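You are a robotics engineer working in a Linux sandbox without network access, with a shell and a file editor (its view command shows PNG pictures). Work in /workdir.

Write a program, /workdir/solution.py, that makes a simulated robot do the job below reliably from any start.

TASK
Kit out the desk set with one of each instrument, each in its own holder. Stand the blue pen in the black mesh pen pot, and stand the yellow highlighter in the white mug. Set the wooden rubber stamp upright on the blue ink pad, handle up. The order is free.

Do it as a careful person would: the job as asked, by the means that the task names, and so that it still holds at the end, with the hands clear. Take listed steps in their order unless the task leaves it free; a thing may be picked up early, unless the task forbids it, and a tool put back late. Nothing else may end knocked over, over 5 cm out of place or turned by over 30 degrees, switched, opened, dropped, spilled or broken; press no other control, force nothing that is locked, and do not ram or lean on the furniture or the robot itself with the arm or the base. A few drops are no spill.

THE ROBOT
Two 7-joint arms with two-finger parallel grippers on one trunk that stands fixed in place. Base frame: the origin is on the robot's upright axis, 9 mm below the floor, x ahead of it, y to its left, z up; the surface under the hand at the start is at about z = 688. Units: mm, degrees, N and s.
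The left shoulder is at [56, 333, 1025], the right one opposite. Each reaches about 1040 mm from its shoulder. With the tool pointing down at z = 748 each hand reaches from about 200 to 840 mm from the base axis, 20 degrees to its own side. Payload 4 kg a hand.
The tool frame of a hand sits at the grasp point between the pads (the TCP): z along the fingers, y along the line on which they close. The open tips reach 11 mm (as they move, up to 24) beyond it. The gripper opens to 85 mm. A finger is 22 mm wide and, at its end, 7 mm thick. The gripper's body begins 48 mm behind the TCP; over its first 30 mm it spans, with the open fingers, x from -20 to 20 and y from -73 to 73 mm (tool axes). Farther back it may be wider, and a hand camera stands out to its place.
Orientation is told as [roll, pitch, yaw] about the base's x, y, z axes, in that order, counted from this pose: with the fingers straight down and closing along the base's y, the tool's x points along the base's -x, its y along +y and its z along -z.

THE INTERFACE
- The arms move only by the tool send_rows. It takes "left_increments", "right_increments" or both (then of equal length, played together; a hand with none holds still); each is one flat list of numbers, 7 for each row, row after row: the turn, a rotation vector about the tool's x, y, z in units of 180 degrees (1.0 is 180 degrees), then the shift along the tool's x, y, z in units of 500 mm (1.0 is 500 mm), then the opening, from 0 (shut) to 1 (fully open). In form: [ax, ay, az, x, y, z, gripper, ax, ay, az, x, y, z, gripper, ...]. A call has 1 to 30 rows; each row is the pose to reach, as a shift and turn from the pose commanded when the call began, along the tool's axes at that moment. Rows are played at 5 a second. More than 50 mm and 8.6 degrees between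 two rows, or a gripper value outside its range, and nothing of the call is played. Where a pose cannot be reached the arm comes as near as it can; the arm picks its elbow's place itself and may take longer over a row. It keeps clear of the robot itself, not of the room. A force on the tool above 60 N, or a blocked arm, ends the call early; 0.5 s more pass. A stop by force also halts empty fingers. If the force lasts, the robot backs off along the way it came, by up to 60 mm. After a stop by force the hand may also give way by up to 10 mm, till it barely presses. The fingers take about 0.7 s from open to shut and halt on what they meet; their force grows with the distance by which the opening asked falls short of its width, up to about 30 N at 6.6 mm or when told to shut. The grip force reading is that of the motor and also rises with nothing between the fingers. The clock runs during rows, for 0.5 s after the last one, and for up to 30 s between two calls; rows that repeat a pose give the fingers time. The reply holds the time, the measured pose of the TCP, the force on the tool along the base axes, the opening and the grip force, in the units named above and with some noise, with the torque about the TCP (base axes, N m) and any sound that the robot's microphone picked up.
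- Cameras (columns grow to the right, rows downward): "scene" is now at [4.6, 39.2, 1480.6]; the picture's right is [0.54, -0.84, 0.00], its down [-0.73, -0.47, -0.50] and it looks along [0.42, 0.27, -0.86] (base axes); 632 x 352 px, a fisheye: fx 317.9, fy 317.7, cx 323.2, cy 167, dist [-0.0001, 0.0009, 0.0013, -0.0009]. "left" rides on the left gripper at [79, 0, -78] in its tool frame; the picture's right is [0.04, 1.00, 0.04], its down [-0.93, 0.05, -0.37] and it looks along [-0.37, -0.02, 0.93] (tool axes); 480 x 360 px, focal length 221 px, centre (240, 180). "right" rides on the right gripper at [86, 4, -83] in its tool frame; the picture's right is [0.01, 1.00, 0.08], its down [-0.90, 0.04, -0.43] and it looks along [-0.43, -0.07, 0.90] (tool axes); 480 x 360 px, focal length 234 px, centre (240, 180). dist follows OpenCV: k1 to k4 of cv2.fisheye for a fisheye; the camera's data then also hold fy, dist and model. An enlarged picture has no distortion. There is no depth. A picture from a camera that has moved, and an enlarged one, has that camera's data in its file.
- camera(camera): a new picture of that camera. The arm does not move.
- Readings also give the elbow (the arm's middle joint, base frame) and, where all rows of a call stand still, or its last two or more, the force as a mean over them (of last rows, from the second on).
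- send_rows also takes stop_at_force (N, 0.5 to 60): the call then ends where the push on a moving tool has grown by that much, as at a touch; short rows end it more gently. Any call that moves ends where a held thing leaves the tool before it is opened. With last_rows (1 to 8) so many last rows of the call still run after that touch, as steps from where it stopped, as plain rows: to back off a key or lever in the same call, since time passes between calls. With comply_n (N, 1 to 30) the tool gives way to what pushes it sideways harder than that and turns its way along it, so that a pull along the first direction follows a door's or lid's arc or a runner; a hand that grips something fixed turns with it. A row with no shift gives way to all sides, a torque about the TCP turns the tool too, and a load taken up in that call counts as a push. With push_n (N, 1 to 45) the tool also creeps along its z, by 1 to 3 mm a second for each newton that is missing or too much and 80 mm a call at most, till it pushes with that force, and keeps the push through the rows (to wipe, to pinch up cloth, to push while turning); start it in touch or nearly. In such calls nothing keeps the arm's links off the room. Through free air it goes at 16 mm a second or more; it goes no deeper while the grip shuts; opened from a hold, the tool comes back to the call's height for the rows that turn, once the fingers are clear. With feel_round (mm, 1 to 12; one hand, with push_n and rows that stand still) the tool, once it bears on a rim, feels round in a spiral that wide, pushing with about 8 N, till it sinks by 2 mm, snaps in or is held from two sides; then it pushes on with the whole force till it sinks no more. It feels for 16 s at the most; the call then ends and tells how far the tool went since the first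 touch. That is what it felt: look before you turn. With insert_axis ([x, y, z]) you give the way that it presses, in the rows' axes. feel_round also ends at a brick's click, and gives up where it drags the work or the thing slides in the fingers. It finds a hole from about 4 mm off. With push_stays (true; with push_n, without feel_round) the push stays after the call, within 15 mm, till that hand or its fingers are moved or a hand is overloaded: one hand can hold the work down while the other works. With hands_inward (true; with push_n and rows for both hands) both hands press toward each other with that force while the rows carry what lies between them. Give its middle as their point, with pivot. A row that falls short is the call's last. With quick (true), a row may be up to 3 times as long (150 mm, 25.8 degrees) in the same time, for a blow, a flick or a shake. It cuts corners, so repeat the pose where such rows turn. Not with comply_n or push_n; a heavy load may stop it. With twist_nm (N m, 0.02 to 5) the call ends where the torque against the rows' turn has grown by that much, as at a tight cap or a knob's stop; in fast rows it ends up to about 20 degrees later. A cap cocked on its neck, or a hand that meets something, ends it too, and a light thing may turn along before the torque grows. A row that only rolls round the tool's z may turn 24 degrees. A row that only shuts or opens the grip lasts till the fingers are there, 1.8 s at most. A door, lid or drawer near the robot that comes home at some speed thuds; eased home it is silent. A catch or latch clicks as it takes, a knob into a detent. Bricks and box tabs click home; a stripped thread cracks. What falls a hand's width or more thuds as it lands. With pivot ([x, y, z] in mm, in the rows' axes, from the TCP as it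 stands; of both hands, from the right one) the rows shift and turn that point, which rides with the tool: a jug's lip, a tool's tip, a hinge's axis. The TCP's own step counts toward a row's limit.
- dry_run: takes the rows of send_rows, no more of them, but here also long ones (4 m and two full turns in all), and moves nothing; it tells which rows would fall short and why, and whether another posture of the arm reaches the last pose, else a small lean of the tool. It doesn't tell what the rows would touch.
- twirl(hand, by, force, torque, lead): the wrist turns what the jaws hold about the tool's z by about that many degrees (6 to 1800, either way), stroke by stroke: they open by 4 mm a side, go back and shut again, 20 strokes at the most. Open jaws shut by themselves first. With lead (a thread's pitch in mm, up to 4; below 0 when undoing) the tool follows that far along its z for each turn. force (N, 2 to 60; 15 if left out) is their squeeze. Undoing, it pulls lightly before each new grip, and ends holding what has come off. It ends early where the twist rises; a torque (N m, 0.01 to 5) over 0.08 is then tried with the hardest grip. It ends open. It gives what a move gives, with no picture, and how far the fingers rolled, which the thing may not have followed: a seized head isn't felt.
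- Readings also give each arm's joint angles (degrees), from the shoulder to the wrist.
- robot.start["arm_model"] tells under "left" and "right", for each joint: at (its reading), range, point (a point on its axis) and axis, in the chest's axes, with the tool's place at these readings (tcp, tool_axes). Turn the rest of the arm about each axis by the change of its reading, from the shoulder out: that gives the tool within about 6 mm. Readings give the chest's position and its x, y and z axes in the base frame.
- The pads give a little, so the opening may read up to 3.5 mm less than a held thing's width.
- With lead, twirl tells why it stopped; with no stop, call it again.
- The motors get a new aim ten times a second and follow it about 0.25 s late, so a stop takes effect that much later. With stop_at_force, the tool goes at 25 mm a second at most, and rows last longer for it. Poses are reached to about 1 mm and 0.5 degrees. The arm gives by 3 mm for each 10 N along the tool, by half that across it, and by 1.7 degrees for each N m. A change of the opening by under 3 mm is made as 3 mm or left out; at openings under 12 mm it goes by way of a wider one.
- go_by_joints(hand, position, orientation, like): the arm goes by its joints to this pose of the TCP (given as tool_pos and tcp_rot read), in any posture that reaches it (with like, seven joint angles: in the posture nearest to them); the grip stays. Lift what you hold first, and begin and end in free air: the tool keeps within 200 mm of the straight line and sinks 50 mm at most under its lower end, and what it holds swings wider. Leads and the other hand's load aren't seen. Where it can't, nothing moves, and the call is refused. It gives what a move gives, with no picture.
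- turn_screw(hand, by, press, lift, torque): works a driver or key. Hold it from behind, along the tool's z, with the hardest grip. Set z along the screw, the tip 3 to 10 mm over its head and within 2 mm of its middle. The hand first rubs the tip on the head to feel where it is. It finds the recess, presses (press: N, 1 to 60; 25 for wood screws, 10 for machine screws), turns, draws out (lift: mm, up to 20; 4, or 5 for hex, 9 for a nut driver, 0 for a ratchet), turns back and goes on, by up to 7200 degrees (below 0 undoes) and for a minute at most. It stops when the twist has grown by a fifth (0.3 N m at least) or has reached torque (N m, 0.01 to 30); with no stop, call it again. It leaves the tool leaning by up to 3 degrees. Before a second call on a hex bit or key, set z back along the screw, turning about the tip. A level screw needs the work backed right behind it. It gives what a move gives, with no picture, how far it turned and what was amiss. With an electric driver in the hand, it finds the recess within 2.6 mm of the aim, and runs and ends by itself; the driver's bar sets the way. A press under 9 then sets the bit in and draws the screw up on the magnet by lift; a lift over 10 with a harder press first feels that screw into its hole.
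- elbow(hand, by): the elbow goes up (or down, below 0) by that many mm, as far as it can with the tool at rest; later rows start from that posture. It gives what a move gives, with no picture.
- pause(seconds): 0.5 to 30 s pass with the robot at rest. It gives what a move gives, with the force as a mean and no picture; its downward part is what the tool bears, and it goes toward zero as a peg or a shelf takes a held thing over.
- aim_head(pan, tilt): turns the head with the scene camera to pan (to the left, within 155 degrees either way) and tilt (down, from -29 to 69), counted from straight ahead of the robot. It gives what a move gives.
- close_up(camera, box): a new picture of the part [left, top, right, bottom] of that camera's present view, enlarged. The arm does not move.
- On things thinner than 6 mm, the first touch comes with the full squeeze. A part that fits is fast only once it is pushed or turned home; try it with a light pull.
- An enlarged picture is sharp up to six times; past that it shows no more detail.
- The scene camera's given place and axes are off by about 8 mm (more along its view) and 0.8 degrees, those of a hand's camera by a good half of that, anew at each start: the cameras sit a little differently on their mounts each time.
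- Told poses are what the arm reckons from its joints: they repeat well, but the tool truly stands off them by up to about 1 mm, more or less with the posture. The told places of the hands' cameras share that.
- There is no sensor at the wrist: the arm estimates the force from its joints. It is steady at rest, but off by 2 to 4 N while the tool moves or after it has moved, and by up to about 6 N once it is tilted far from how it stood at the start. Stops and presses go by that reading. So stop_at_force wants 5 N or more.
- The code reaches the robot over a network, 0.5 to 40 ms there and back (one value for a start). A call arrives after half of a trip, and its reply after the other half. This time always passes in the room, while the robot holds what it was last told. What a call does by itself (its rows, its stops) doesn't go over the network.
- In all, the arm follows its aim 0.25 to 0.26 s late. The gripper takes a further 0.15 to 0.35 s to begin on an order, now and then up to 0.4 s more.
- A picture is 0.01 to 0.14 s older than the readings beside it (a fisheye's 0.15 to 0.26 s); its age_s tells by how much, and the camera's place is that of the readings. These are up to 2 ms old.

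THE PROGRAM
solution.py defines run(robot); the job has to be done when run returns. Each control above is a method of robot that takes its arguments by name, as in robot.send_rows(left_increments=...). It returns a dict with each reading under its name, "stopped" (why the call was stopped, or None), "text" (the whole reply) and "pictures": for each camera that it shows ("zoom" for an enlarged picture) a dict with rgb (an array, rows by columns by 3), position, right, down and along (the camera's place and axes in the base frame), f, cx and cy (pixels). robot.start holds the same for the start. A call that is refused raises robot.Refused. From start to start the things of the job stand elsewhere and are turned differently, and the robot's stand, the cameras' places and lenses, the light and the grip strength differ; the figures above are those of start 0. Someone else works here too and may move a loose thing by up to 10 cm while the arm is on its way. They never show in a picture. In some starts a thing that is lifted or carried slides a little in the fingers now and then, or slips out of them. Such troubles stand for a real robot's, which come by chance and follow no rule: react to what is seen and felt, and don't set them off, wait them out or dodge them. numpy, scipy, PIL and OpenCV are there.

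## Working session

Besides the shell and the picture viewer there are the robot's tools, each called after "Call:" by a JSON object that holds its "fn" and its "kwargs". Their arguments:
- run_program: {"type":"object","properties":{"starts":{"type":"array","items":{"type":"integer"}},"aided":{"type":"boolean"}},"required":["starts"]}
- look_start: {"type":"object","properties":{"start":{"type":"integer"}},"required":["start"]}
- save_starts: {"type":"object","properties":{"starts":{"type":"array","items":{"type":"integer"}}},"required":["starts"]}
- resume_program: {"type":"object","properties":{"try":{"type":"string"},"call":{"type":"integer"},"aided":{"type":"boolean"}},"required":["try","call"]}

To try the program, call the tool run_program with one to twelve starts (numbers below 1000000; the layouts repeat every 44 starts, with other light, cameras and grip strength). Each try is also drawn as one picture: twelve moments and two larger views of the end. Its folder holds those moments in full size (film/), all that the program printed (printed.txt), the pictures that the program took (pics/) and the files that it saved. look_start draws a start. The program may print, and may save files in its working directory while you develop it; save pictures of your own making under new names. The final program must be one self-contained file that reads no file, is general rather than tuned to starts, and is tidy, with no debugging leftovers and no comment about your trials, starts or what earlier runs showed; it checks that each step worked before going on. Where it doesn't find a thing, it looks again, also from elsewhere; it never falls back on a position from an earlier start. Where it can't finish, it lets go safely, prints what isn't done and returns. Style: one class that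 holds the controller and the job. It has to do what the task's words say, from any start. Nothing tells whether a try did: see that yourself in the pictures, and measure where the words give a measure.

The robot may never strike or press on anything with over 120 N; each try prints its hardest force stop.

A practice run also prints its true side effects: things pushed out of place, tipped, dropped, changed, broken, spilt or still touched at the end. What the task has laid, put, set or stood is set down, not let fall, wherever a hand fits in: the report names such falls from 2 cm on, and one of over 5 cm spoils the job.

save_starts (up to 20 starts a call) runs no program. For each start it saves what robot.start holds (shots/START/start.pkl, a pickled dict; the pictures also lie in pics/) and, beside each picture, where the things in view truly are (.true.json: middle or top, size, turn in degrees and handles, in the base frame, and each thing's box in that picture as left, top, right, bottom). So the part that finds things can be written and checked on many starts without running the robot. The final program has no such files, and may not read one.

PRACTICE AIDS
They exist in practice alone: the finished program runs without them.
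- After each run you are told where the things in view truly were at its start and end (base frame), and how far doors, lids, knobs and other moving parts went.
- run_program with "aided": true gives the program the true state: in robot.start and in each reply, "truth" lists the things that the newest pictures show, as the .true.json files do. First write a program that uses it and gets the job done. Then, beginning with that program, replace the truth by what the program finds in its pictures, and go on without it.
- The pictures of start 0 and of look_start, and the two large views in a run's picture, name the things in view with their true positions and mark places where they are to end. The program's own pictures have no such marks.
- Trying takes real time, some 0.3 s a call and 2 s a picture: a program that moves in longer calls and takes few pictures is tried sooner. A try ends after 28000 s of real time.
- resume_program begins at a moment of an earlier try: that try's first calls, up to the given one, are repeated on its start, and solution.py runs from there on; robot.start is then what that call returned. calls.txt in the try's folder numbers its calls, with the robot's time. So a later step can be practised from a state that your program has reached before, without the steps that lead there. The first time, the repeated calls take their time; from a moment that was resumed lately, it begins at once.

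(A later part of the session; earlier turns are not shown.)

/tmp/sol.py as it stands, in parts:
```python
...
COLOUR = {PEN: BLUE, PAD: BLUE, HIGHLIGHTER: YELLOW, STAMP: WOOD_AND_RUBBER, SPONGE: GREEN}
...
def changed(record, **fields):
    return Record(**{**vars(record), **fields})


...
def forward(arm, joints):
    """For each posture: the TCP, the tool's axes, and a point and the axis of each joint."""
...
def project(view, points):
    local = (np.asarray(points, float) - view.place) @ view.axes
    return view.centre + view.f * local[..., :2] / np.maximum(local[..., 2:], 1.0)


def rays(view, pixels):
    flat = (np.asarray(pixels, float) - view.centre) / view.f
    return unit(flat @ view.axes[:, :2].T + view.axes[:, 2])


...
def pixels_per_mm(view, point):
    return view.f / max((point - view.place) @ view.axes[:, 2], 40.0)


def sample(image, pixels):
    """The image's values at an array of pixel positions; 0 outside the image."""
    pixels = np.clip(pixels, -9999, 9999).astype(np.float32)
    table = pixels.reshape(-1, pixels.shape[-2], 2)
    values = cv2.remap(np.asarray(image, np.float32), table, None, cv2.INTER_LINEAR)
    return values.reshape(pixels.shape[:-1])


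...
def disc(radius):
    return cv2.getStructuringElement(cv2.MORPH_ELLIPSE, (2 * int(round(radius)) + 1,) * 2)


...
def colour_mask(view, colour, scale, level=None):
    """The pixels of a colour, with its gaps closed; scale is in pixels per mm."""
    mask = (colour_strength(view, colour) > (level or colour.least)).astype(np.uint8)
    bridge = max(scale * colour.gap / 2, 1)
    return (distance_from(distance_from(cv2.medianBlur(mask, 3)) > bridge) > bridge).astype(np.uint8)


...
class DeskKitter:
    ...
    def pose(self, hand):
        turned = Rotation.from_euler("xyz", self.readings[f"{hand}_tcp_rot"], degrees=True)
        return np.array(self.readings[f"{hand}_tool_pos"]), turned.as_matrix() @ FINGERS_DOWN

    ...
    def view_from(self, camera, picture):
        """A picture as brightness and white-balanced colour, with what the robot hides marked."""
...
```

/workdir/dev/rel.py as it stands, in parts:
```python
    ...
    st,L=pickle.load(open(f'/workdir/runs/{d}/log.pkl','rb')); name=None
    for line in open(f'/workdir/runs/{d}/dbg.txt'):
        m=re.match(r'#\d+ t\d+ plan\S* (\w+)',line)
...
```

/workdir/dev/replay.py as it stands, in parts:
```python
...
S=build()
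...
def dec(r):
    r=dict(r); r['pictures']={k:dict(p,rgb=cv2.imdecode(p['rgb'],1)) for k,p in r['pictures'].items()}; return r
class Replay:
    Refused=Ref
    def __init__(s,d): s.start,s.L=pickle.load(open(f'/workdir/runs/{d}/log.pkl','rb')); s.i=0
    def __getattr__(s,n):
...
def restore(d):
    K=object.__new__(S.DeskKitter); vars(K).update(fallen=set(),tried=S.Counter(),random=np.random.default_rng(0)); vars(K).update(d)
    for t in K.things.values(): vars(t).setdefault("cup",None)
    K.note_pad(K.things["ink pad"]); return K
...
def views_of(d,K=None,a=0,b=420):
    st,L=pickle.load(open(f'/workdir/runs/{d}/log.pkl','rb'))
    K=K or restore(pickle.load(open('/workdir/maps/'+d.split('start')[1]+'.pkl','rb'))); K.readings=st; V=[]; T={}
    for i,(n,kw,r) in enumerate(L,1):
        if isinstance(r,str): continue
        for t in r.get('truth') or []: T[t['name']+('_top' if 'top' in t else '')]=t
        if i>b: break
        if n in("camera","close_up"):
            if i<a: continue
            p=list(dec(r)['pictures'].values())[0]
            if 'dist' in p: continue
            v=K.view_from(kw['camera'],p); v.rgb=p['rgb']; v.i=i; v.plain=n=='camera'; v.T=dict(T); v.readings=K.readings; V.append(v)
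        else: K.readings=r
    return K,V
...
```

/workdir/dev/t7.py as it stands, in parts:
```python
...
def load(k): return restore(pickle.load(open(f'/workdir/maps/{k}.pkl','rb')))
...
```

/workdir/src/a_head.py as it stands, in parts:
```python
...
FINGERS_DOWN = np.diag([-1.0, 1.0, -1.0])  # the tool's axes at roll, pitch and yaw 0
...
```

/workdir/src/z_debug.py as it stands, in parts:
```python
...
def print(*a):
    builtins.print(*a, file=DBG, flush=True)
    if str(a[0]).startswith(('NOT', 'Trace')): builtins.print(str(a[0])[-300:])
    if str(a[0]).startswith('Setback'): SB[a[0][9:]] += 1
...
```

View /workdir/dev/m1.png

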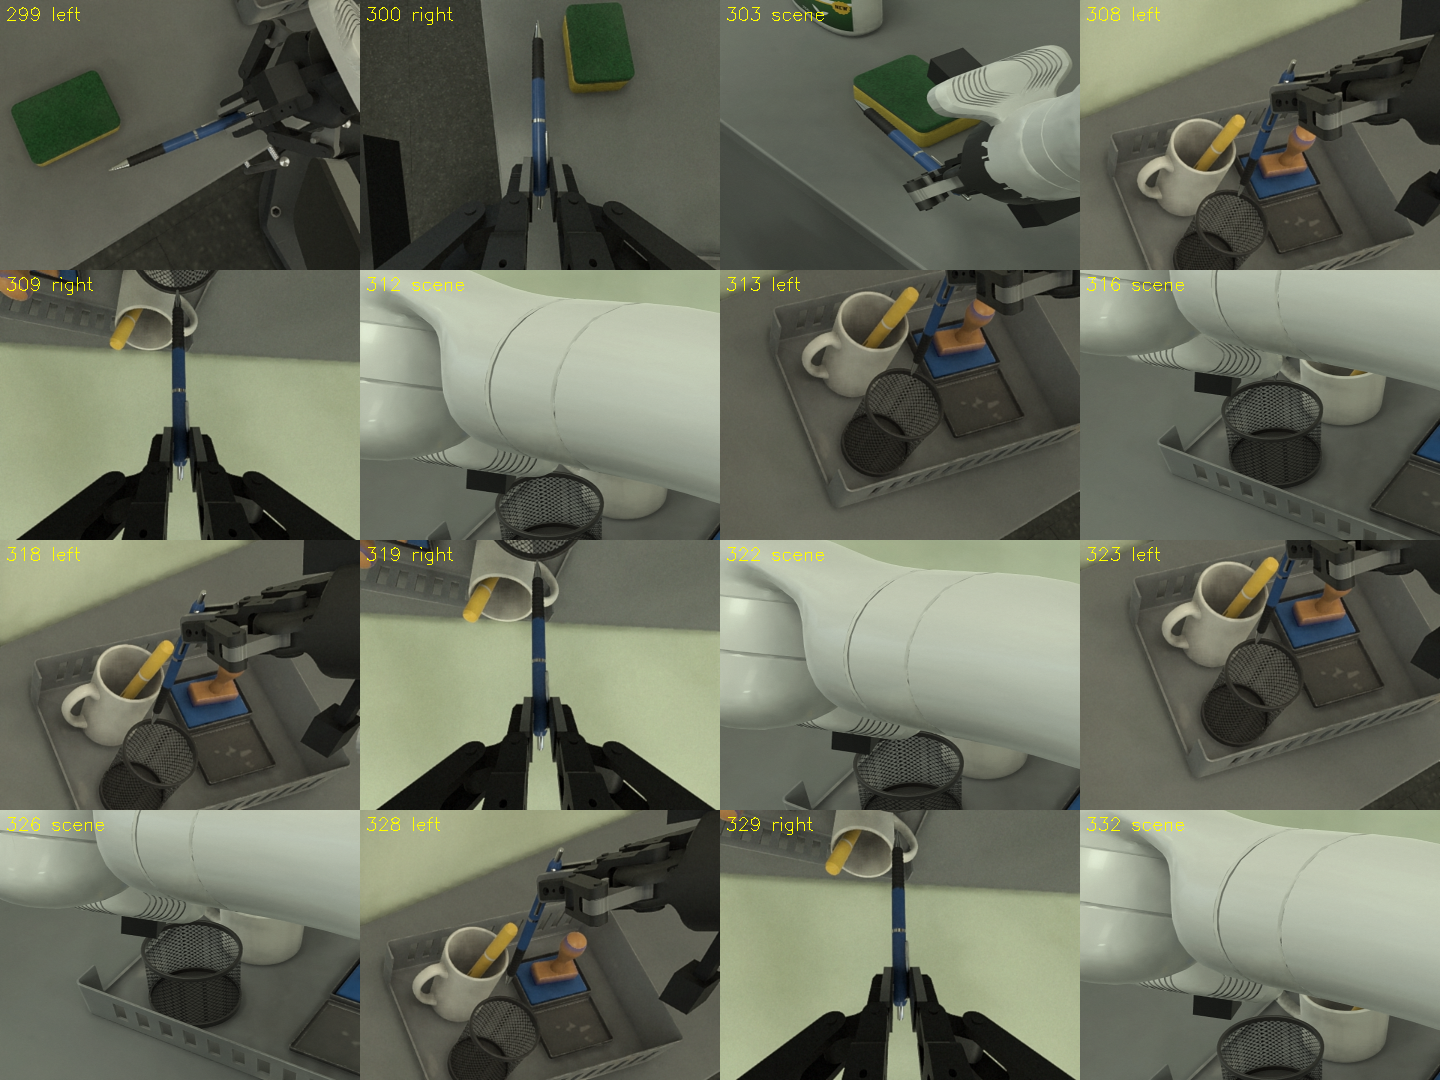

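```bash
cd /workdir && echo == 16; grep -E 'stamp|descend|Setback|STOP' runs/017_start16/dbg.txt | grep -v -E 'follow\(' | cut -c1-190 | head -42 | awk 'NR<10 || !/inspect_hold/'; echo == 19; grep -B3 -A1 'no way there' runs/017_start19/dbg.txt | cut -c1-190
```

```text
== 16
#121 t102 find_loose(0.8s) stamp [520.2 129.1 743.6] yaw 86 zz 1.00 sz 76 m 0.85 ERR [ 1.2 -0.9  0.6] dyaw 0 tilt 0
#121 t102 plan(2.3s) stamp left cost 13.1 gripcost 0.0 pitch -0 open 53 aside False q [23. 38.  0. 91.  0. 50. -8.]
#132 t130 descend(0.0s) -0.6 F [-0.5, -1.2, 2.1] False
#140 t136 inspect_hold(0.1s) gap 29.5 held [ 3.8  0.  65. ] pitch -0.0 stamp [522.2 129.5 818.9] yaw 87 zz 1.00 sz 76 m 0.85 ERR [ 2.2 -0.5  0.9] dyaw 1 tilt 0
#149 t144 inspect_hold(0.3s) gap 29.5 held [-2.  -2.4 62.2] pitch -7.9 stamp [ 471.7 -201.5  838.9] yaw 82 zz 0.99 sz 76 m 0.89 ERR [ 1.7 -0.5  1.9] dyaw -1 tilt 2
#160 t147 inspect_hold(0.2s) gap 29.5 held [ 7.4 -3.2 70.1] pitch 2.2 stamp [ 474.3 -201.9  856.1] yaw 82 zz 1.00 sz 76 m 0.93 ERR [ 4.3 -0.9 -4.9] dyaw -1 tilt 2
#166 t150 inspect_hold(0.3s) gap 29.5 held [-2.6 -3.2 62.1] pitch -8.2 stamp [ 469.1 -202.3  843.7] yaw 84 zz 0.98 sz 76 m 0.89 ERR [ 2.1 -0.3  1.7] dyaw -0 tilt 2
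#177 t154 inspect_hold(0.3s) gap 29.5 held [ 7.2 -3.5 70.3] pitch 1.8 stamp [ 471.2 -202.9  861.2] yaw 84 zz 1.00 sz 76 m 0.93 ERR [ 4.2 -0.9 -5.8] dyaw 0 tilt 2
#183 t156 inspect_hold(0.4s) gap 29.5 held [-2.9 -3.1 62.2] pitch -8.3 stamp [ 468.7 -201.5  843.8] yaw 83 zz 0.98 sz 76 m 0.90 ERR [1.7 0.5 1.8] dyaw 0 tilt 2
Setback: the stamp does not go down into its place
#258 t200 descend(0.0s) -2.1 F [0.2, 0.5, 3.0] True
#272 t222 find_loose(0.5s) stamp [585.2 168.9 743.6] yaw 150 zz 1.00 sz 76 m 0.78 ERR [-0.8 -0.1  0.6] dyaw -0 tilt 0
#272 t222 plan(1.3s) stamp left cost 12.8 gripcost 0.0 pitch -0 open 53 aside False q [17. 43.  0. 81.  0. 56. 58.]
#284 t241 descend(0.0s) 0.4 F [-0.2, 0.5, 1.3] False
#320 t268 descend(0.0s) 2.6 F [-0.6, 1.1, 3.2] True
#327 t273 find_on_pad(0.1s) stamp [ 475.4 -199.   758.9] yaw 84 zz 1.00 sz 76 m 0.78 ERR [ 0.4 -0.  -1.1] dyaw -1 tilt 0['scene', 'right', 'left']
Setback: the highlighter is no longer where it was
#361 t333 descend(0.0s) -0.8 F [-0.9, -0.2, 1.1] True
   #371 go_by_joints STOP stopped (right hand): the held thing left the tool; the commanded pose is now the measured one
Setback: the highlighter has slipped from the fingers
#412 t428 descend(0.0s) -0.9 F [-0.2, 0.2, 3.5] True
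#449 t459 descend(0.0s) 1.1 F [-1.3, 1.7, 1.8] True
#473 t499 descend(0.0s) -0.8 F [-1.1, -1.3, 1.7] True
#509 t532 descend(0.0s) -9.4 F [0.1, -1.8, -1.0] False
#525 t549 find_on_pad(0.2s) stamp [ 475.3 -199.3  760.5] yaw 86 zz 1.00 sz 76 m 0.75 ERR [ 0.3 -0.3  0.5] dyaw 1 tilt 0['scene', 'right', 'left']
Done: stamp to the ink pad
== 19
#217 t257 follow(0.0s) highlighter [ 660.1 -248.8  752.2] yaw 31 zz 1.00 sz 123 m 0.94 ERR [0.1 1.2 0.2] dyaw -1 tilt 0
#219 t262 pick_up(0.2s) gap 16.0 of 16.4 held [27.  -0.  53.8]
#224 t263 inspect_hold(0.3s) gap 16.0 held [25.8 -0.1 54.5] pitch 42.3 highlighter [ 659.5 -248.6  825.7] yaw 31 zz 1.00 sz 123 m 0.93 ERR [ 0.5  0.4 -1.3] dyaw -0 tilt 0
Setback: it found no way there; nothing moved
#233 t270 inspect_hold(0.3s) gap 16.0 held [26.  -0.2 54.4] pitch 42.2 highlighter [ 654.4 -196.2  866.2] yaw 36 zz 1.00 sz 123 m 0.93 ERR [ 0.4  0.8 -0.8] dyaw -0 tilt 3
--
#286 t357 follow(0.0s) highlighter [ 665.9 -246.1  752.2] yaw 30 zz 1.00 sz 123 m 0.94 ERR [0.9 0.9 0.2] dyaw 0 tilt 0
#288 t362 pick_up(0.2s) gap 16.0 of 16.4 held [27.3  0.  53.9]
#293 t363 inspect_hold(0.3s) gap 16.0 held [25.9 -0.3 54.6] pitch 42.7 highlighter [ 665.  -246.9  825.2] yaw 30 zz 1.00 sz 123 m 0.93 ERR [-0.   0.1 -1.8] dyaw -0 tilt 0
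Setback: it found no way there; nothing moved
#302 t370 inspect_hold(0.3s) gap 16.0 held [25.8 -0.3 54.6] pitch 42.5 highlighter [ 711.3 -264.6  830.5] yaw 29 zz 1.00 sz 123 m 0.93 ERR [ 0.3  0.4 -1.5] dyaw -0 tilt 3
```

```bash
cd /workdir && for k in 12 17; do echo == $k; grep -E 'stamp|Setback|STOP|nudge' runs/017_start$k/dbg.txt | grep -v -E 'follow\(' | sed -E 's/ sz [0-9]+//; s/ q \[.*//; s/\([0-9.]+s\)//; s/ +/ /g' | cut -c1-170 | head -40; done
```

```text
== 12
#127 t114 find_loose stamp [745.9 303.9 702.5] yaw 116 zz 1.00 m 0.90 ERR [-0.1 -0.1 0.5] dyaw 1 tilt 0
#127 t114 plan stamp left cost 14.4 gripcost 1.5 pitch -18 open 51 aside False
 #141 send_rows STOP stopped in row 9 (left hand): the held thing left the tool; the commanded pose is now the measured one
Setback: the stamp has slipped from the fingers
#153 t164 find_loose stamp [696.9 274.1 681.6] yaw -36 zz 0.03 m 0.81 ERR [-0.1 0.1 1.6] dyaw 180 tilt 89
#153 t164 plan stamp left cost 53.9 gripcost 0.0 pitch 52 open 51 aside True
#174 t198 inspect_hold gap 27.7 held [44. 0.2 45.6] pitch 56.9 stamp [697.8 274.3 752.5] yaw -37 zz -0.05 m 0.91 ERR [ 0.8 0.3 -0.5] dyaw 179 tilt 89
 #178 go_by_joints STOP stopped (left hand): the held thing left the tool; the commanded pose is now the measured one
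Setback: the stamp has slipped from the fingers
#207 t269 find_loose stamp [749.6 295.3 680.6] yaw 31 zz 0.05 m 0.89 ERR [-1.4 1.3 0.6] dyaw -0 tilt 89
#207 t269 plan stamp left cost 94.3 gripcost 0.0 pitch -87 open 51 aside True
#226 t296 inspect_hold gap 28.9 held [-62.5 -1.2 11.1] pitch -86.7 stamp [750.4 296.7 752.4] yaw 29 zz 0.06 m 0.89 ERR [-0.6 1.7 0.4] dyaw -2 tilt 89
#233 t303 inspect_hold gap 28.9 held [-57.4 -0.7 -5.4] pitch -100.3 stamp [763.3 288.8 767.3] yaw -30 zz -0.18 m 0.87 ERR [-0.7 -2.2 8.3] dyaw -1 tilt 90
#239 t305 inspect_hold gap 28.9 held [-57.4 -0.7 -5.4] pitch -100.3 stamp [763.2 289.3 792.6] yaw -30 zz -0.18 m 0.87 ERR [-0.8 -2.7 8.6] dyaw -1 tilt 90
#245 t309 inspect_hold gap 28.9 held [-57.4 -0.7 -5.4] pitch -100.3 stamp [726.8 288.5 759.5] yaw -30 zz 0.05 m 0.87 ERR [ 0.8 -0.5 9.5] dyaw -1 tilt 76
#251 t311 inspect_hold gap 28.9 held [-57.4 -0.7 -5.4] pitch -100.3 stamp [726.5 288.6 742. ] yaw -31 zz 0.05 m 0.87 ERR [ 0.5 -1.4 9. ] dyaw -1 tilt 76
#399 t499 find_loose stamp [726.8 291.1 682. ] yaw -29 zz 0.05 m 0.87 ERR [-1.2 0.1 2. ] dyaw 0 tilt 89
#399 t499 plan stamp right cost 51.1 gripcost 0.0 pitch 51 open 51 aside True
Setback: the stamp is no longer where it was
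#423 t534 find_loose stamp [714.1 356.9 681.5] yaw -29 zz 0.02 m 0.87 ERR [-0.9 0.9 1.5] dyaw 0 tilt 89
#423 t534 plan stamp left cost 20.9 gripcost 0.0 pitch 37 open 51 aside False
#443 t563 inspect_hold gap 27.7 held [37.4 -0.7 62.2] pitch 49.5 stamp [716.7 359.5 747.6] yaw -29 zz -0.21 m 0.91 ERR [ 1.7 2.5 -6.4] dyaw 0 tilt 89
 #446 go_by_joints STOP stopped (left hand): the held thing left the tool; the commanded pose is now the measured one
Setback: the stamp has slipped from the fingers
#476 t630 find_loose stamp [858.9 198. 680.6] yaw -26 zz 0.09 m 0.87 ERR [-0.1 2. 0.6] dyaw 0 tilt 89
#476 t630 plan stamp NONE
#476 t630 plan_nudge left 35 start [808.6 246.3 684.8] shift [ 68.2 -33.6 0. ] z [ 0.5 0.2 -0.9] x [-0.2 1. 0.2]
#508 t683 find_loose stamp [888. 167.5 683.5] yaw -54 zz -0.01 m 0.82 ERR [-1. -0.5 3.5] dyaw -0 tilt 89
#508 t683 plan stamp NONE
#508 t683 plan_nudge left 64 start [853.7 224.6 693.1] shift [ 44.4 -61.7 0. ] z [ 0.5 -0. -0.9] x [-0.8 0.3 -0.5]
Setback: there is no clear way for the arm
#531 t740 find_loose stamp [755.1 268.7 682.2] yaw -17 zz 0.03 m 0.81 ERR [-1.9 0.7 2.2] dyaw 179 tilt 89
#531 t740 plan stamp left cost 93.7 gripcost 0.0 pitch 88 open 51 aside True
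#551 t771 inspect_hold gap 27.7 held [40.8 -1.4 49.5] pitch 51.8 stamp [754.1 261.4 735.2] yaw -18 zz 0.62 m 0.90 ERR [-0.9 -1.6 -3.8] dyaw 178 tilt 42
#560 t785 inspect_hold gap 27.7 held [41.7 -1.1 49. ] pitch 53.7 stamp [780.6 364. 776.9] yaw 151 zz 1.00 m 0.89 ERR [ 1.6 4. -2.1] dyaw 175 tilt 10
#566 t788 inspect_hold gap 27.7 held [41.4 -0.9 49.3] pitch 53.8 stamp [780.6 363.7 759.4] yaw 151 zz 1.00 m 0.89 ERR [ 2.6 3.7 -1.6] dyaw 176 tilt 11
#600 t863 find_loose stamp [780.2 366.4 702.5] yaw 156 zz 1.00 m 0.85 ERR [-0.8 0.4 0.5] dyaw -179 tilt 0
#600 t863 plan stamp left cost 15.9 gripcost 1.7 pitch 20 open 51 aside False
#619 t887 inspect_hold gap 28.5 held [18.7 0.8 57.8] pitch 12.5 stamp [776.9 360.2 778.3] yaw 156 zz 0.99 m 0.82 ERR [-4.1 -5.8 2.3] dyaw -179 tilt 0
Setback: there is no way to set the stamp down as it is held
== 17
#124 t114 find_loose stamp [451.5 317.7 828.6] yaw -1 zz 1.00 m 0.86 ERR [-0.5 0.7 0.6] dyaw 0 tilt 0
#124 t114 plan stamp right cost 15.0 gripcost 1.5 pitch -18 open 56 aside False
 #140 send_rows STOP stopped in row 9 (right hand): the held thing left the tool; the commanded pose is now the measured one
Setback: the stamp has slipped from the fingers
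#153 t169 find_loose stamp [534.2 208.7 808.6] yaw 116 zz -0.26 m 0.77 ERR [-0.8 3.7 -1.4] dyaw -5 tilt 108
#153 t169 plan stamp left cost 113.3 gripcost 0.0 pitch -157 open 56 aside True
Setback: something is in the fingers' way at the stamp
#194 t247 find_loose stamp [535.1 206.8 809.2] yaw 112 zz -0.26 m 0.83 ERR [ 0.1 2.8 -0.8] dyaw -9 tilt 108
#194 t247 plan stamp right cost 119.2 gripcost 0.0 pitch 85 open 45 aside True
#214 t274 inspect_hold gap 33.1 held [63.8 -1.2 13.2] pitch 86.6 stamp [534.2 205.2 884.3] yaw 118 zz -0.29 m 0.79 ERR [-0.8 1.2 -0.7] dyaw -4 tilt 108
#220 t278 inspect_hold gap 33.1 held [63.8 -1.3 13. ] pitch 86.8 stamp [456.5 196.4 888.8] yaw 112 zz -0.27 m 0.78 ERR [-1.5 1.4 -1.2] dyaw -6 tilt 107
#226 t281 inspect_hold gap 33.1 held [64.1 -1. 13. ] pitch 87.0 stamp [456.3 196.9 871.4] yaw 112 zz -0.27 m 0.78 ERR [-1.7 1.9 -0.6] dyaw -5 tilt 106
#236 t303 plan_nudge right 51 start [ 448.4 -584.2 811.2] shift [-51.4 66.4 0. ] z [-0.1 -0.6 -0.8] x [-0.6 0.7 -0.4]
Setback: the pen is no longer where it was
 #351 send_rows STOP stopped in row 9 (right hand): the held thing left the tool; the commanded pose is now the measured one
Setback: the pen has slipped from the fingers
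 #412 send_rows STOP stopped in row 3 (left hand): the held thing left the tool; the commanded pose is now the measured one
Setback: the pen has slipped from the fingers
#431 t595 find_loose stamp [458.6 197.9 808.7] yaw 113 zz -0.25 m 0.76 ERR [-0.4 2.9 -1.3] dyaw -9 tilt 108
#431 t595 plan stamp right cost 53.0 gripcost 0.0 pitch 61 open 56 aside True
#452 t622 inspect_hold gap 33.4 held [61. 0. 42.4] pitch 63.9 stamp [457.8 195.9 883.2] yaw 120 zz -0.31 m 0.79 ERR [-1.2 0.9 -0.8] dyaw -2 tilt 108
 #456 go_by_joints STOP stopped (right hand): the held thing left the tool; the commanded pose is now the measured one
Setback: the stamp has slipped from the fingers
#468 t652 find_loose stamp [582.7 91.9 808.7] yaw 136 zz -0.34 m 0.77 ERR [-0.3 1.9 -1.3] dyaw 4 tilt 108
#468 t652 plan stamp NONE
#468 t652 plan_nudge left 37 start [543.5 68.2 806.2] shift [71.1 64.5 0. ] z [ 0.3 -0.3 -0.9] x [ 0.7 0.7 -0. ]
#504 t730 find_loose stamp [641.7 126.3 801.1] yaw -4 zz -0.06 m 0.85 ERR [ 1.7 2.3 -1.9] dyaw -180 tilt 89
#504 t730 plan stamp left cost 95.5 gripcost 0.0 pitch -113 open 56 aside True
#523 t755 inspect_hold gap 33.1 held [-71.9 0. -19.8] pitch -113.4 stamp [641.7 127.1 876.6] yaw -6 zz -0.06 m 0.85 ERR [0.7 4.1 0.6] dyaw 179 tilt 89
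#529 t758 inspect_hold gap 33.1 held [-71.9 0. -19.8] pitch -113.4 stamp [591.8 147.5 881.4] yaw -6 zz -0.06 m 0.85 ERR [0.8 3.5 0.4] dyaw 179 tilt 89
#535 t761 inspect_hold gap 33.1 held [-71.9 0. -19.8] pitch -113.4 stamp [592. 147.3 864.5] yaw -5 zz -0.06 m 0.85 ERR [0. 4.3 0.5] dyaw 179 tilt 89
#620 t854 find_loose stamp NONE
#640 t891 find_loose stamp [593.2 146.3 799.5] yaw -4 zz 0.01 m 0.84 ERR [ 1.2 2.3 -3.5] dyaw 180 tilt 89
#640 t891 plan stamp right cost 82.7 gripcost 0.0 pitch -89 open 56 aside True
#663 t927 inspect_hold gap 33.1 held [-68.5 0.2 6.3] pitch -92.6 stamp [592.6 146.6 874.4] yaw -4 zz -0.04 m 0.79 ERR [ 0.6 2.6 -1.6] dyaw -180 tilt 89
#669 t931 inspect_hold gap 33.1 held [-68. -0.4 7.8] pitch -90.7 stamp [512.8 148. 881.4] yaw -5 zz 0.04 m 0.80 ERR [ 0.8 2. -1.6] dyaw 180 tilt 86
#675 t934 inspect_hold gap 33.1 held [-68.2 -0.1 8. ] pitch -90.7 stamp [511.5 149.1 864.1] yaw -4 zz 0.01 m 0.80 ERR [ 0.5 2.1 -1.9] dyaw 180 tilt 87
#693 t968 find_loose stamp [513.4 148.8 799.2] yaw -5 zz 0.14 m 0.75 ERR [ 1.4 2.8 -3.8] dyaw -180 tilt 89
#693 t968 plan stamp left cost 22.9 gripcost 0.0 pitch 62 open 56 aside False
#715 t1002 inspect_hold gap 33.4 held [61.6 -0. 33.9] pitch 69.0 stamp [512.5 149.5 874.9] yaw -4 zz 0.02 m 0.82 ERR [ 0.5 2.5 -1.1] dyaw -179 tilt 89
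```

```bash
cd /workdir/dev && cat lg.py; python3 lg.py 017_start12 507 522 | cut -c1-230; python3 - <<'E'
import pickle,numpy as np
np.set_printoptions(precision=0,suppress=True,linewidth=200)
st,L=pickle.load(open('/workdir/runs/017_start19/log.pkl','rb'))
for i,(n,kw,r) in enumerate(L):
    if isinstance(r,str):
        p=[x[2] for x in L[:i] if not isinstance(x[2],str) and 'left_tool_pos' in x[2]][-1]; h=kw['hand']
        print(i,h,r,'from',p[h+'_tool_pos'],p[h+'_joint angles'],'to',np.array(kw['position']),np.array(kw['like']),'other',p['left_tool_pos'],p['right_tool_pos'])
print(st['arm_model']['right']['range'])
st,L=pickle.load(open('/workdir/runs/017_start12/log.pkl','rb'))
for i,(n,kw,r) in enumerate(L[500:530],501):
    if not isinstance(r,str):
        for t in r.get('truth') or []:
            if t['name']=='rubber stamp': print(i,t['centre'],end=';')
E
```

```text
import pickle,sys,numpy as np
st,L=pickle.load(open(f'/workdir/runs/{sys.argv[1]}/log.pkl','rb'))
a,b=int(sys.argv[2]),int(sys.argv[3])
for i,(n,kw,r) in enumerate(L,1):
    if not a<=i<=b or n in('close_up','camera','aim_head'): continue
    if isinstance(r,str): print(i,n,'REFUSED',r[:150]); continue
    h=kw.get('hand') or ('left' if 'left_increments' in kw else 'right')
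    print(i,n[:4],h[0],r['time'],r[h+'_tool_pos'],np.round(r[h+'_joint angles']).astype(int),r[h+'_finger_gap'],r[h+'_grasp_force'],r[h+'_contact_force'],(r['stopped'] or '')[:50])
509 send l 692.7 [459.9, 500.0, 1219.6] [-50  10   4  80 -46  93  93] 0.0 71.7 [0.1, -0.7, -0.2] 
510 go_b l 695.2 [486.8, 319.0, 1106.6] [-38   2  -3 121 -68  62  65] 0.0 72.3 [-1.5, -0.5, 0.4] 
511 go_b l 697.5 [546.3, 277.0, 992.9] [-23  13 -10 128 -90  30  37] 0.0 71.6 [-0.8, -0.1, -0.7] 
512 go_b l 701.3 [853.6, 224.5, 768.0] [   0   67  -23   59 -132  -31  -21] 0.0 72.1 [-1.4, 0.6, -0.2] 
513 send l 703.4 [854.0, 224.6, 733.0] [   0   70  -22   58 -130  -29  -22] 0.0 71.4 [0.2, 1.1, -1.0] 
514 send l 705.5 [853.3, 224.4, 707.0] [   1   72  -20   58 -129  -27  -24] 0.0 72.0 [-1.0, 0.8, 0.8] 
515 send l 709.6 [853.7, 224.9, 691.9] [   1   74  -20   58 -128  -25  -26] 0.0 71.6 [-1.2, 0.5, -0.2] stopped in row 18 (left hand): the force on the to
516 send l 710.5 [853.6, 224.9, 693.7] [   1   73  -20   58 -128  -25  -26] 0.0 71.6 [-0.6, -0.1, -1.2] 
517 send l 716.0 [897.3, 162.7, 693.7] [   7   82  -26   36 -132  -38  -17] 0.0 72.1 [-5.0, 0.4, 0.1] 
518 send l 718.3 [897.4, 163.7, 767.8] [   6   76  -29   37 -132  -44  -15] 0.0 71.2 [-4.4, -1.2, -1.3] 
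519 paus r 720.5 [460.5, -499.4, 1219.8] [-56  11   2  86 -54  93 101] 85.1 0.0 [-1.7, -1.8, -0.3] 
520 send l 722.8 [897.3, 163.3, 843.2] [   6   71  -32   35 -134  -51  -11] 0.0 71.9 [-2.8, 0.7, -3.2] 
521 go_b l 727.0 [625.4, 209.8, 937.4] [  -5   26  -25  112 -109  -15   13] 0.0 70.7 [0.1, 1.3, -1.3] 
522 go_b l 730.3 [559.8, 259.6, 1031.2] [-20   8 -16 126 -90  21  41] 0.0 71.5 [0.0, 0.9, -2.0] 
225 right it found no way there; nothing moved from [607.2, -231.2, 880.3] [-9.9, 35.3, -4.7, 124.4, 55.8, -35.2, -16.9] to [ 559.    7. 1005.] [ 42.  22.  -1. 100.  38.  28.  72.] other [459.2, 500.7, 1220.1] [607.2, -231.2, 880.3]
294 right it found no way there; nothing moved from [660.2, -293.2, 844.7] [-13.7, 42.7, -3.8, 116.6, 53.9, -34.2, -17.3] to [ 578.   42. 1002.] [42. 26. -1. 95. 38. 28. 71.] other [460.2, 499.5, 1220.0] [660.2, -293.2, 844.7]
[[-175.0, 175.0], [-126.0, 126.0], [-175.0, 175.0], [2.0, 145.0], [-175.0, 175.0], [-117.0, 117.0], [-175.0, 175.0]]
501 [889.0, 168.0, 680.0];502 [889.0, 168.0, 680.0];503 [889.0, 168.0, 680.0];504 [889.0, 168.0, 680.0];505 [889.0, 168.0, 680.0];506 [889.0, 168.0, 680.0];507 [889.0, 168.0, 680.0];508 [889.0, 168.0, 680.0];509 [889.0, 168.0, 680.0];510 [889.0, 168.0, 680.0];511 [889.0, 168.0, 680.0];512 [889.0, 168.0, 680.0];513 [889.0, 168.0, 680.0];514 [889.0, 168.0, 680.0];515 [889.0, 168.0, 680.0];516 [889.0, 168.0, 680.0];517 [901.0, 142.0, 680.0];518 [901.0, 144.0, 746.0];519 [901.0, 144.0, 746.0];520 [901.0, 147.0, 815.0];521 [757.0, 268.0, 680.0];522 [757.0, 268.0, 680.0];523 [757.0, 268.0, 680.0];524 [757.0, 268.0, 680.0];525 [757.0, 268.0, 680.0];526 [757.0, 268.0, 680.0];527 [757.0, 268.0, 680.0];528 [757.0, 268.0, 680.0];529 [757.0, 268.0, 680.0];530 [757.0, 268.0, 680.0];
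```

View /workdir/runs/017_start12/film.png

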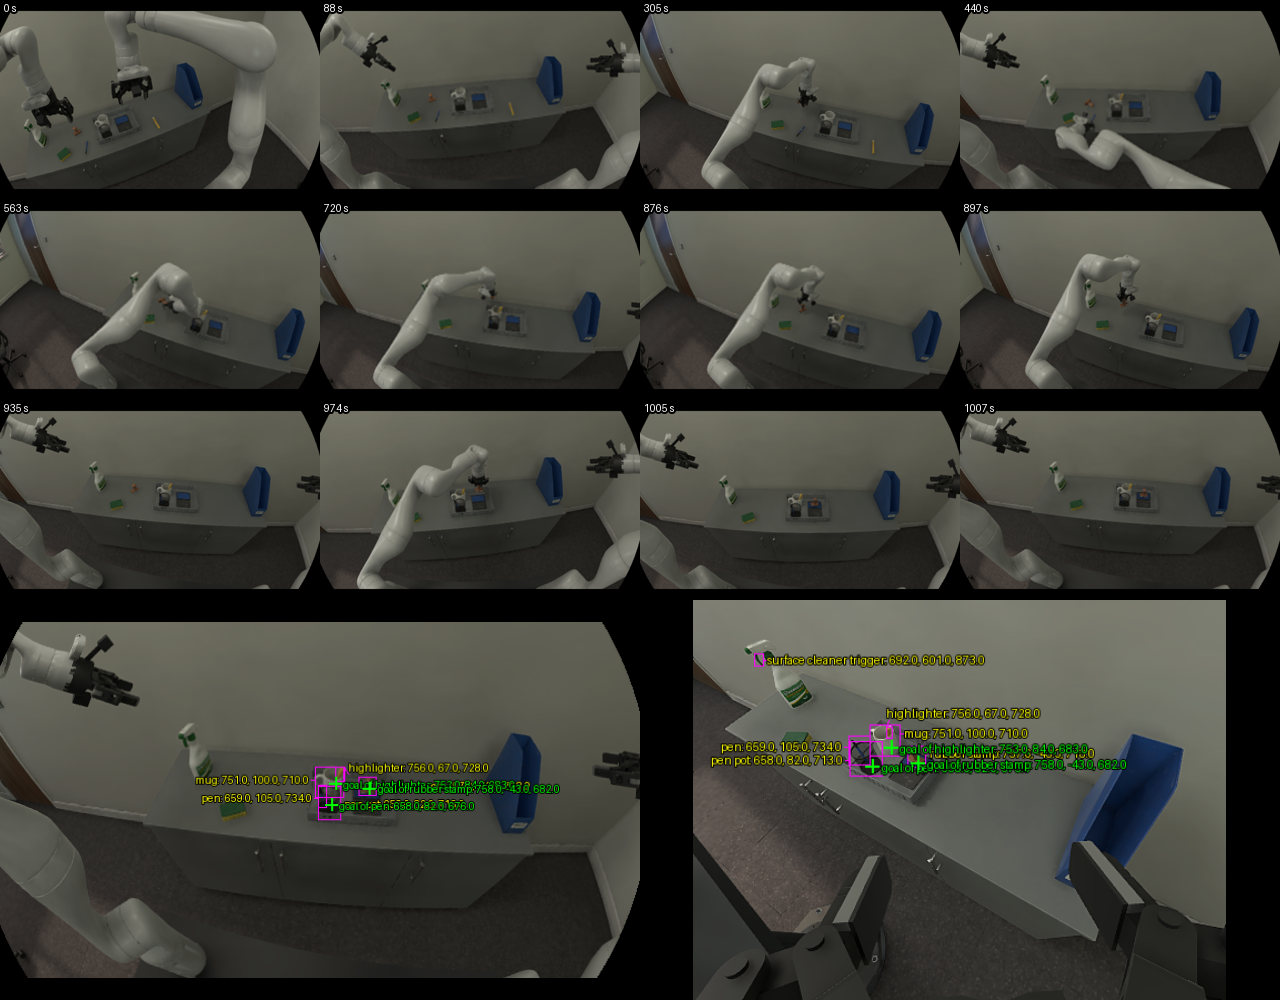

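```bash
cd /workdir/dev && python3 replay.py 017_start{11,12,13,14,16,17,19} && cat > t14.py <<'E'
from replay import *
import re
R={n:[] for n in S.HOLDER}
for d in sys.argv[1:]:
    ev=[]
    for l in open(f'/workdir/runs/{d}/dbg.txt'):
        m=re.match(r'#(\d+) t\d+ (inspect_hold|pick_up)',l)
        if m: ev.append((int(m[1]),m[2],[n for n in S.HOLDER if f' {n} [' in l]))
    st,L=pickle.load(open(f'/workdir/runs/{d}/log.pkl','rb')); K=restore(pickle.load(open('/workdir/maps/'+d.split('start')[1]+'.pkl','rb'))); ref=None
    for i,kind,n in ev:
        if kind=='pick_up': ref=None; h='left' if 'left_increments' in L[i-1][1] else 'right'; continue
        n=n[0]; js=[j for j in range(i-6,i) if L[j][0]=='close_up' and L[j][1]['camera']==h]
        if not js: continue
        j=js[-1]; K.readings=[x[2] for x in L[:j] if x[0] not in('camera','close_up') and not isinstance(x[2],str)][-1]
        v=K.view_from(h,dec(L[j][2])['pictures']['zoom']); tcp,tool=K.pose(h)
        u=[t for t in L[j][2]['truth'] if t['name'].endswith(n)]
        if not u: continue
        c=np.array(u[0]['centre']); scale=S.pixels_per_mm(v,c); m=S.colour_mask(v,S.COLOUR[n],scale)
        _,g=cv2.connectedComponents(m); ids=S.sample(g,np.round(S.project(v,np.linspace(tcp+10*tool[:,2],c,20)))); m=m*np.isin(g,ids)*(v.clear>.5)
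        tv=S.changed(v,place=tool.T@(v.place-tcp),axes=tool.T@v.axes,mask=m.astype(np.uint8),c=tool.T@(c-tcp))
        if ref is None: ref=tv; continue
        rr,cc=np.indices(m.shape); px=S.project(ref,ref.place+100*S.rays(tv,np.dstack([cc,rr])))
        old=(S.sample(ref.mask,px)>.5); ok=(S.sample(ref.clear,px)>.99)&(v.clear>.5)
        x=((old^(m>0))&ok).astype(np.uint8); a=max((old&ok).sum(),1)
        R[n].append((np.linalg.norm(tv.c-ref.c),100*x.sum()/a,100*cv2.morphologyEx(x,cv2.MORPH_OPEN,S.disc(0.7*scale)).sum()/a))
for n,r in R.items():
    r=np.array(r); print(n,len(r)); s=r[r[:,0]<2.5]; print(' still xor',np.percentile(s[:,1],[10,50,75,90,100]),'opened',np.percentile(s[:,2],[10,50,75,90,100])); print(' moved',r[r[:,0]>=2.5].round().astype(int).tolist())
E
python3 t14.py 017_start{11,12,13,14,16,17,19,20,21,22,24} 015_start{3,5}
python3 - <<'E'
from replay import *
K=restore(pickle.load(open('/workdir/maps/19.pkl','rb')))
q=np.linspace([-9.9, 35.3, -4.7, 124.4, 55.8, -35.2, -16.9],[42,22,-1,100,38,28,72],7)
print(S.forward(K.arms['right'],q)[0].T)
E
```

```text
stamp 81
 still xor [ 1.7  3.2  6.8  9.  16.3] opened [ 0.   0.9  3.   6.4 14. ]
 moved [[3, 13, 7], [3, 15, 12], [3, 15, 13], [6, 34, 32], [6, 34, 32], [6, 34, 32], [6, 33, 32], [4, 23, 22], [5, 22, 21], [5, 21, 20], [4, 20, 19]]
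highlighter 34
 still xor [ 2.3  4.6  7.   9.8 11.5] opened [0.  0.4 1.4 5.1 8. ]
 moved [[3, 6, 2], [3, 7, 2], [4, 10, 5], [4, 11, 6], [7, 13, 9], [6, 13, 9], [4, 9, 4], [4, 10, 5]]
pen 31
 still xor [ 5.4  8.1  9.1 10.4 13.8] opened [0.  0.3 0.8 2.6 5.1]
 moved [[13, 47, 40]]
[[ 606.6  620.6  628.5  627.7  616.   592.1  555.6]
 [-231.2 -198.8 -161.8 -120.4  -76.2  -31.6   10.9]
 [ 879.4  884.7  898.8  919.9  945.9  975.1 1005.7]]
```

```bash
cd /workdir && cat src/a_head.py > solution.py && cat >> solution.py <<'E'
def run(robot):
    import pickle
    h='right'; r=robot.start
    arm=ARM
    a=np.array(r[h+'_joint angles']); b=np.array(GOAL)
    def go(q):
        (tcp,), (tool,), _, _ = forward(arm, q)
        angles = Rotation.from_matrix(tool @ FINGERS_DOWN).as_euler("xyz", degrees=True)
        try:
            r=robot.go_by_joints(hand=h, position=tcp.tolist(), orientation=angles.tolist(), like=list(map(float,q))); print('ok',np.round(q),r[h+'_joint angles'],r['time'],r[h+'_finger_gap'])
        except robot.Refused as e: print('ref',np.round(q),e)
    go(b)
    for s in (1/3,2/3,1,0,0.8,1,0.3,0): go(a+s*(b-a))
E
cd dev; python3 - <<'E' >> ../solution.py
from replay import *
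K=restore(pickle.load(open('/workdir/maps/19.pkl','rb')))
print('ARM=Record(**{k:np.array(v) for k,v in',{k:v.tolist() for k,v in vars(K.arms['right']).items()},'.items()})')
st,L=pickle.load(open('/workdir/runs/017_start19/log.pkl','rb')); print('GOAL=',L[225][1]['like'])
E
sed -n 224,228p ../runs/017_start19/calls.txt
```

```text
224 262.9 s close_up
225 265.8 s go_by_joints
226 267.9 s pause
227 268.7 s go_by_joints
228 268.8 s close_up
```

Call:
{"fn": "resume_program", "kwargs": {"try": "017_start19", "call": 225, "aided": true}}

```text
start 19: the program ran to its end; ended at 297 s after 9 calls; force stops 0; side effects: none; picture: runs/018_start19/film.png
truly, at the start (base frame, mm): pen middle [485.0, 473.0, 749.0], turned 121.0 degrees; pen pot middle [452.0, 108.0, 800.0], turned 105.0 degrees; highlighter middle [582.0, -263.0, 752.0], turned 33.0 degrees; mug middle [559.0, 144.0, 796.0], turned 105.0 degrees; rubber stamp middle [321.0, 293.0, 783.0], turned -168.0 degrees; ink pad top [588.0, -25.0, 762.0], turned 105.0 degrees; sponge middle [361.0, 476.0, 760.0]; surface cleaner middle [529.0, 647.0, 882.0], turned -123.0 degrees; ink pad middle [554.0, -35.0, 756.0], turned 105.0 degrees; out tray middle [535.0, 34.0, 777.0], turned -165.0 degrees
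truly, at the end (base frame, mm): pen middle [485.0, 473.0, 749.0], turned 121.0 degrees; pen pot middle [452.0, 108.0, 800.0], turned 105.0 degrees; highlighter middle [660.0, -250.0, 752.0], turned 32.0 degrees; mug middle [559.0, 144.0, 796.0], turned 105.0 degrees; rubber stamp middle [586.0, -24.0, 802.0], turned 105.0 degrees; ink pad top [588.0, -25.0, 762.0], turned 105.0 degrees; ink pad middle [554.0, -35.0, 756.0], turned 105.0 degrees; out tray middle [535.0, 34.0, 777.0], turned -165.0 degrees; surface cleaner middle [529.0, 647.0, 882.0], turned -123.0 degrees
ok [ 42.  22.  -1. 100.  38.  28.  72.] [39.8, 22.3, -3.4, 99.9, 40.1, 28.2, 70.0] 271.8 0.0
ok [  8.  31.  -3. 116.  50. -14.  13.] [7.2, 30.9, -4.0, 116.4, 46.9, -13.8, 15.9] 275.4 0.0
ok [ 25.  26.  -2. 108.  44.   7.  42.] [24.5, 26.4, -2.2, 108.1, 45.7, 6.9, 40.6] 277.6 0.0
ok [ 42.  22.  -1. 100.  38.  28.  72.] [39.9, 22.2, -3.2, 99.9, 39.5, 28.3, 70.6] 279.8 0.0
ok [ -9.  35.  -4. 124.  56. -35. -17.] [-8.4, 35.1, -3.4, 124.4, 55.4, -35.3, -17.1] 285.0 0.0
ok [ 32.  25.  -1. 105.  42.  15.  54.] [30.9, 24.7, -2.2, 105.0, 42.8, 15.1, 52.7] 289.2 0.0
ok [ 42.  22.  -1. 100.  38.  28.  72.] [41.3, 22.1, -1.3, 100.1, 38.7, 27.6, 71.1] 290.9 0.0
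ok [  6.  31.  -3. 117.  50. -16.  10.] [6.0, 31.3, -3.4, 117.2, 49.1, -16.2, 11.0] 294.6 0.0
ok [ -9.  35.  -4. 124.  56. -35. -17.] [-8.2, 35.1, -3.0, 124.4, 55.7, -35.5, -17.0] 296.8 0.0
```

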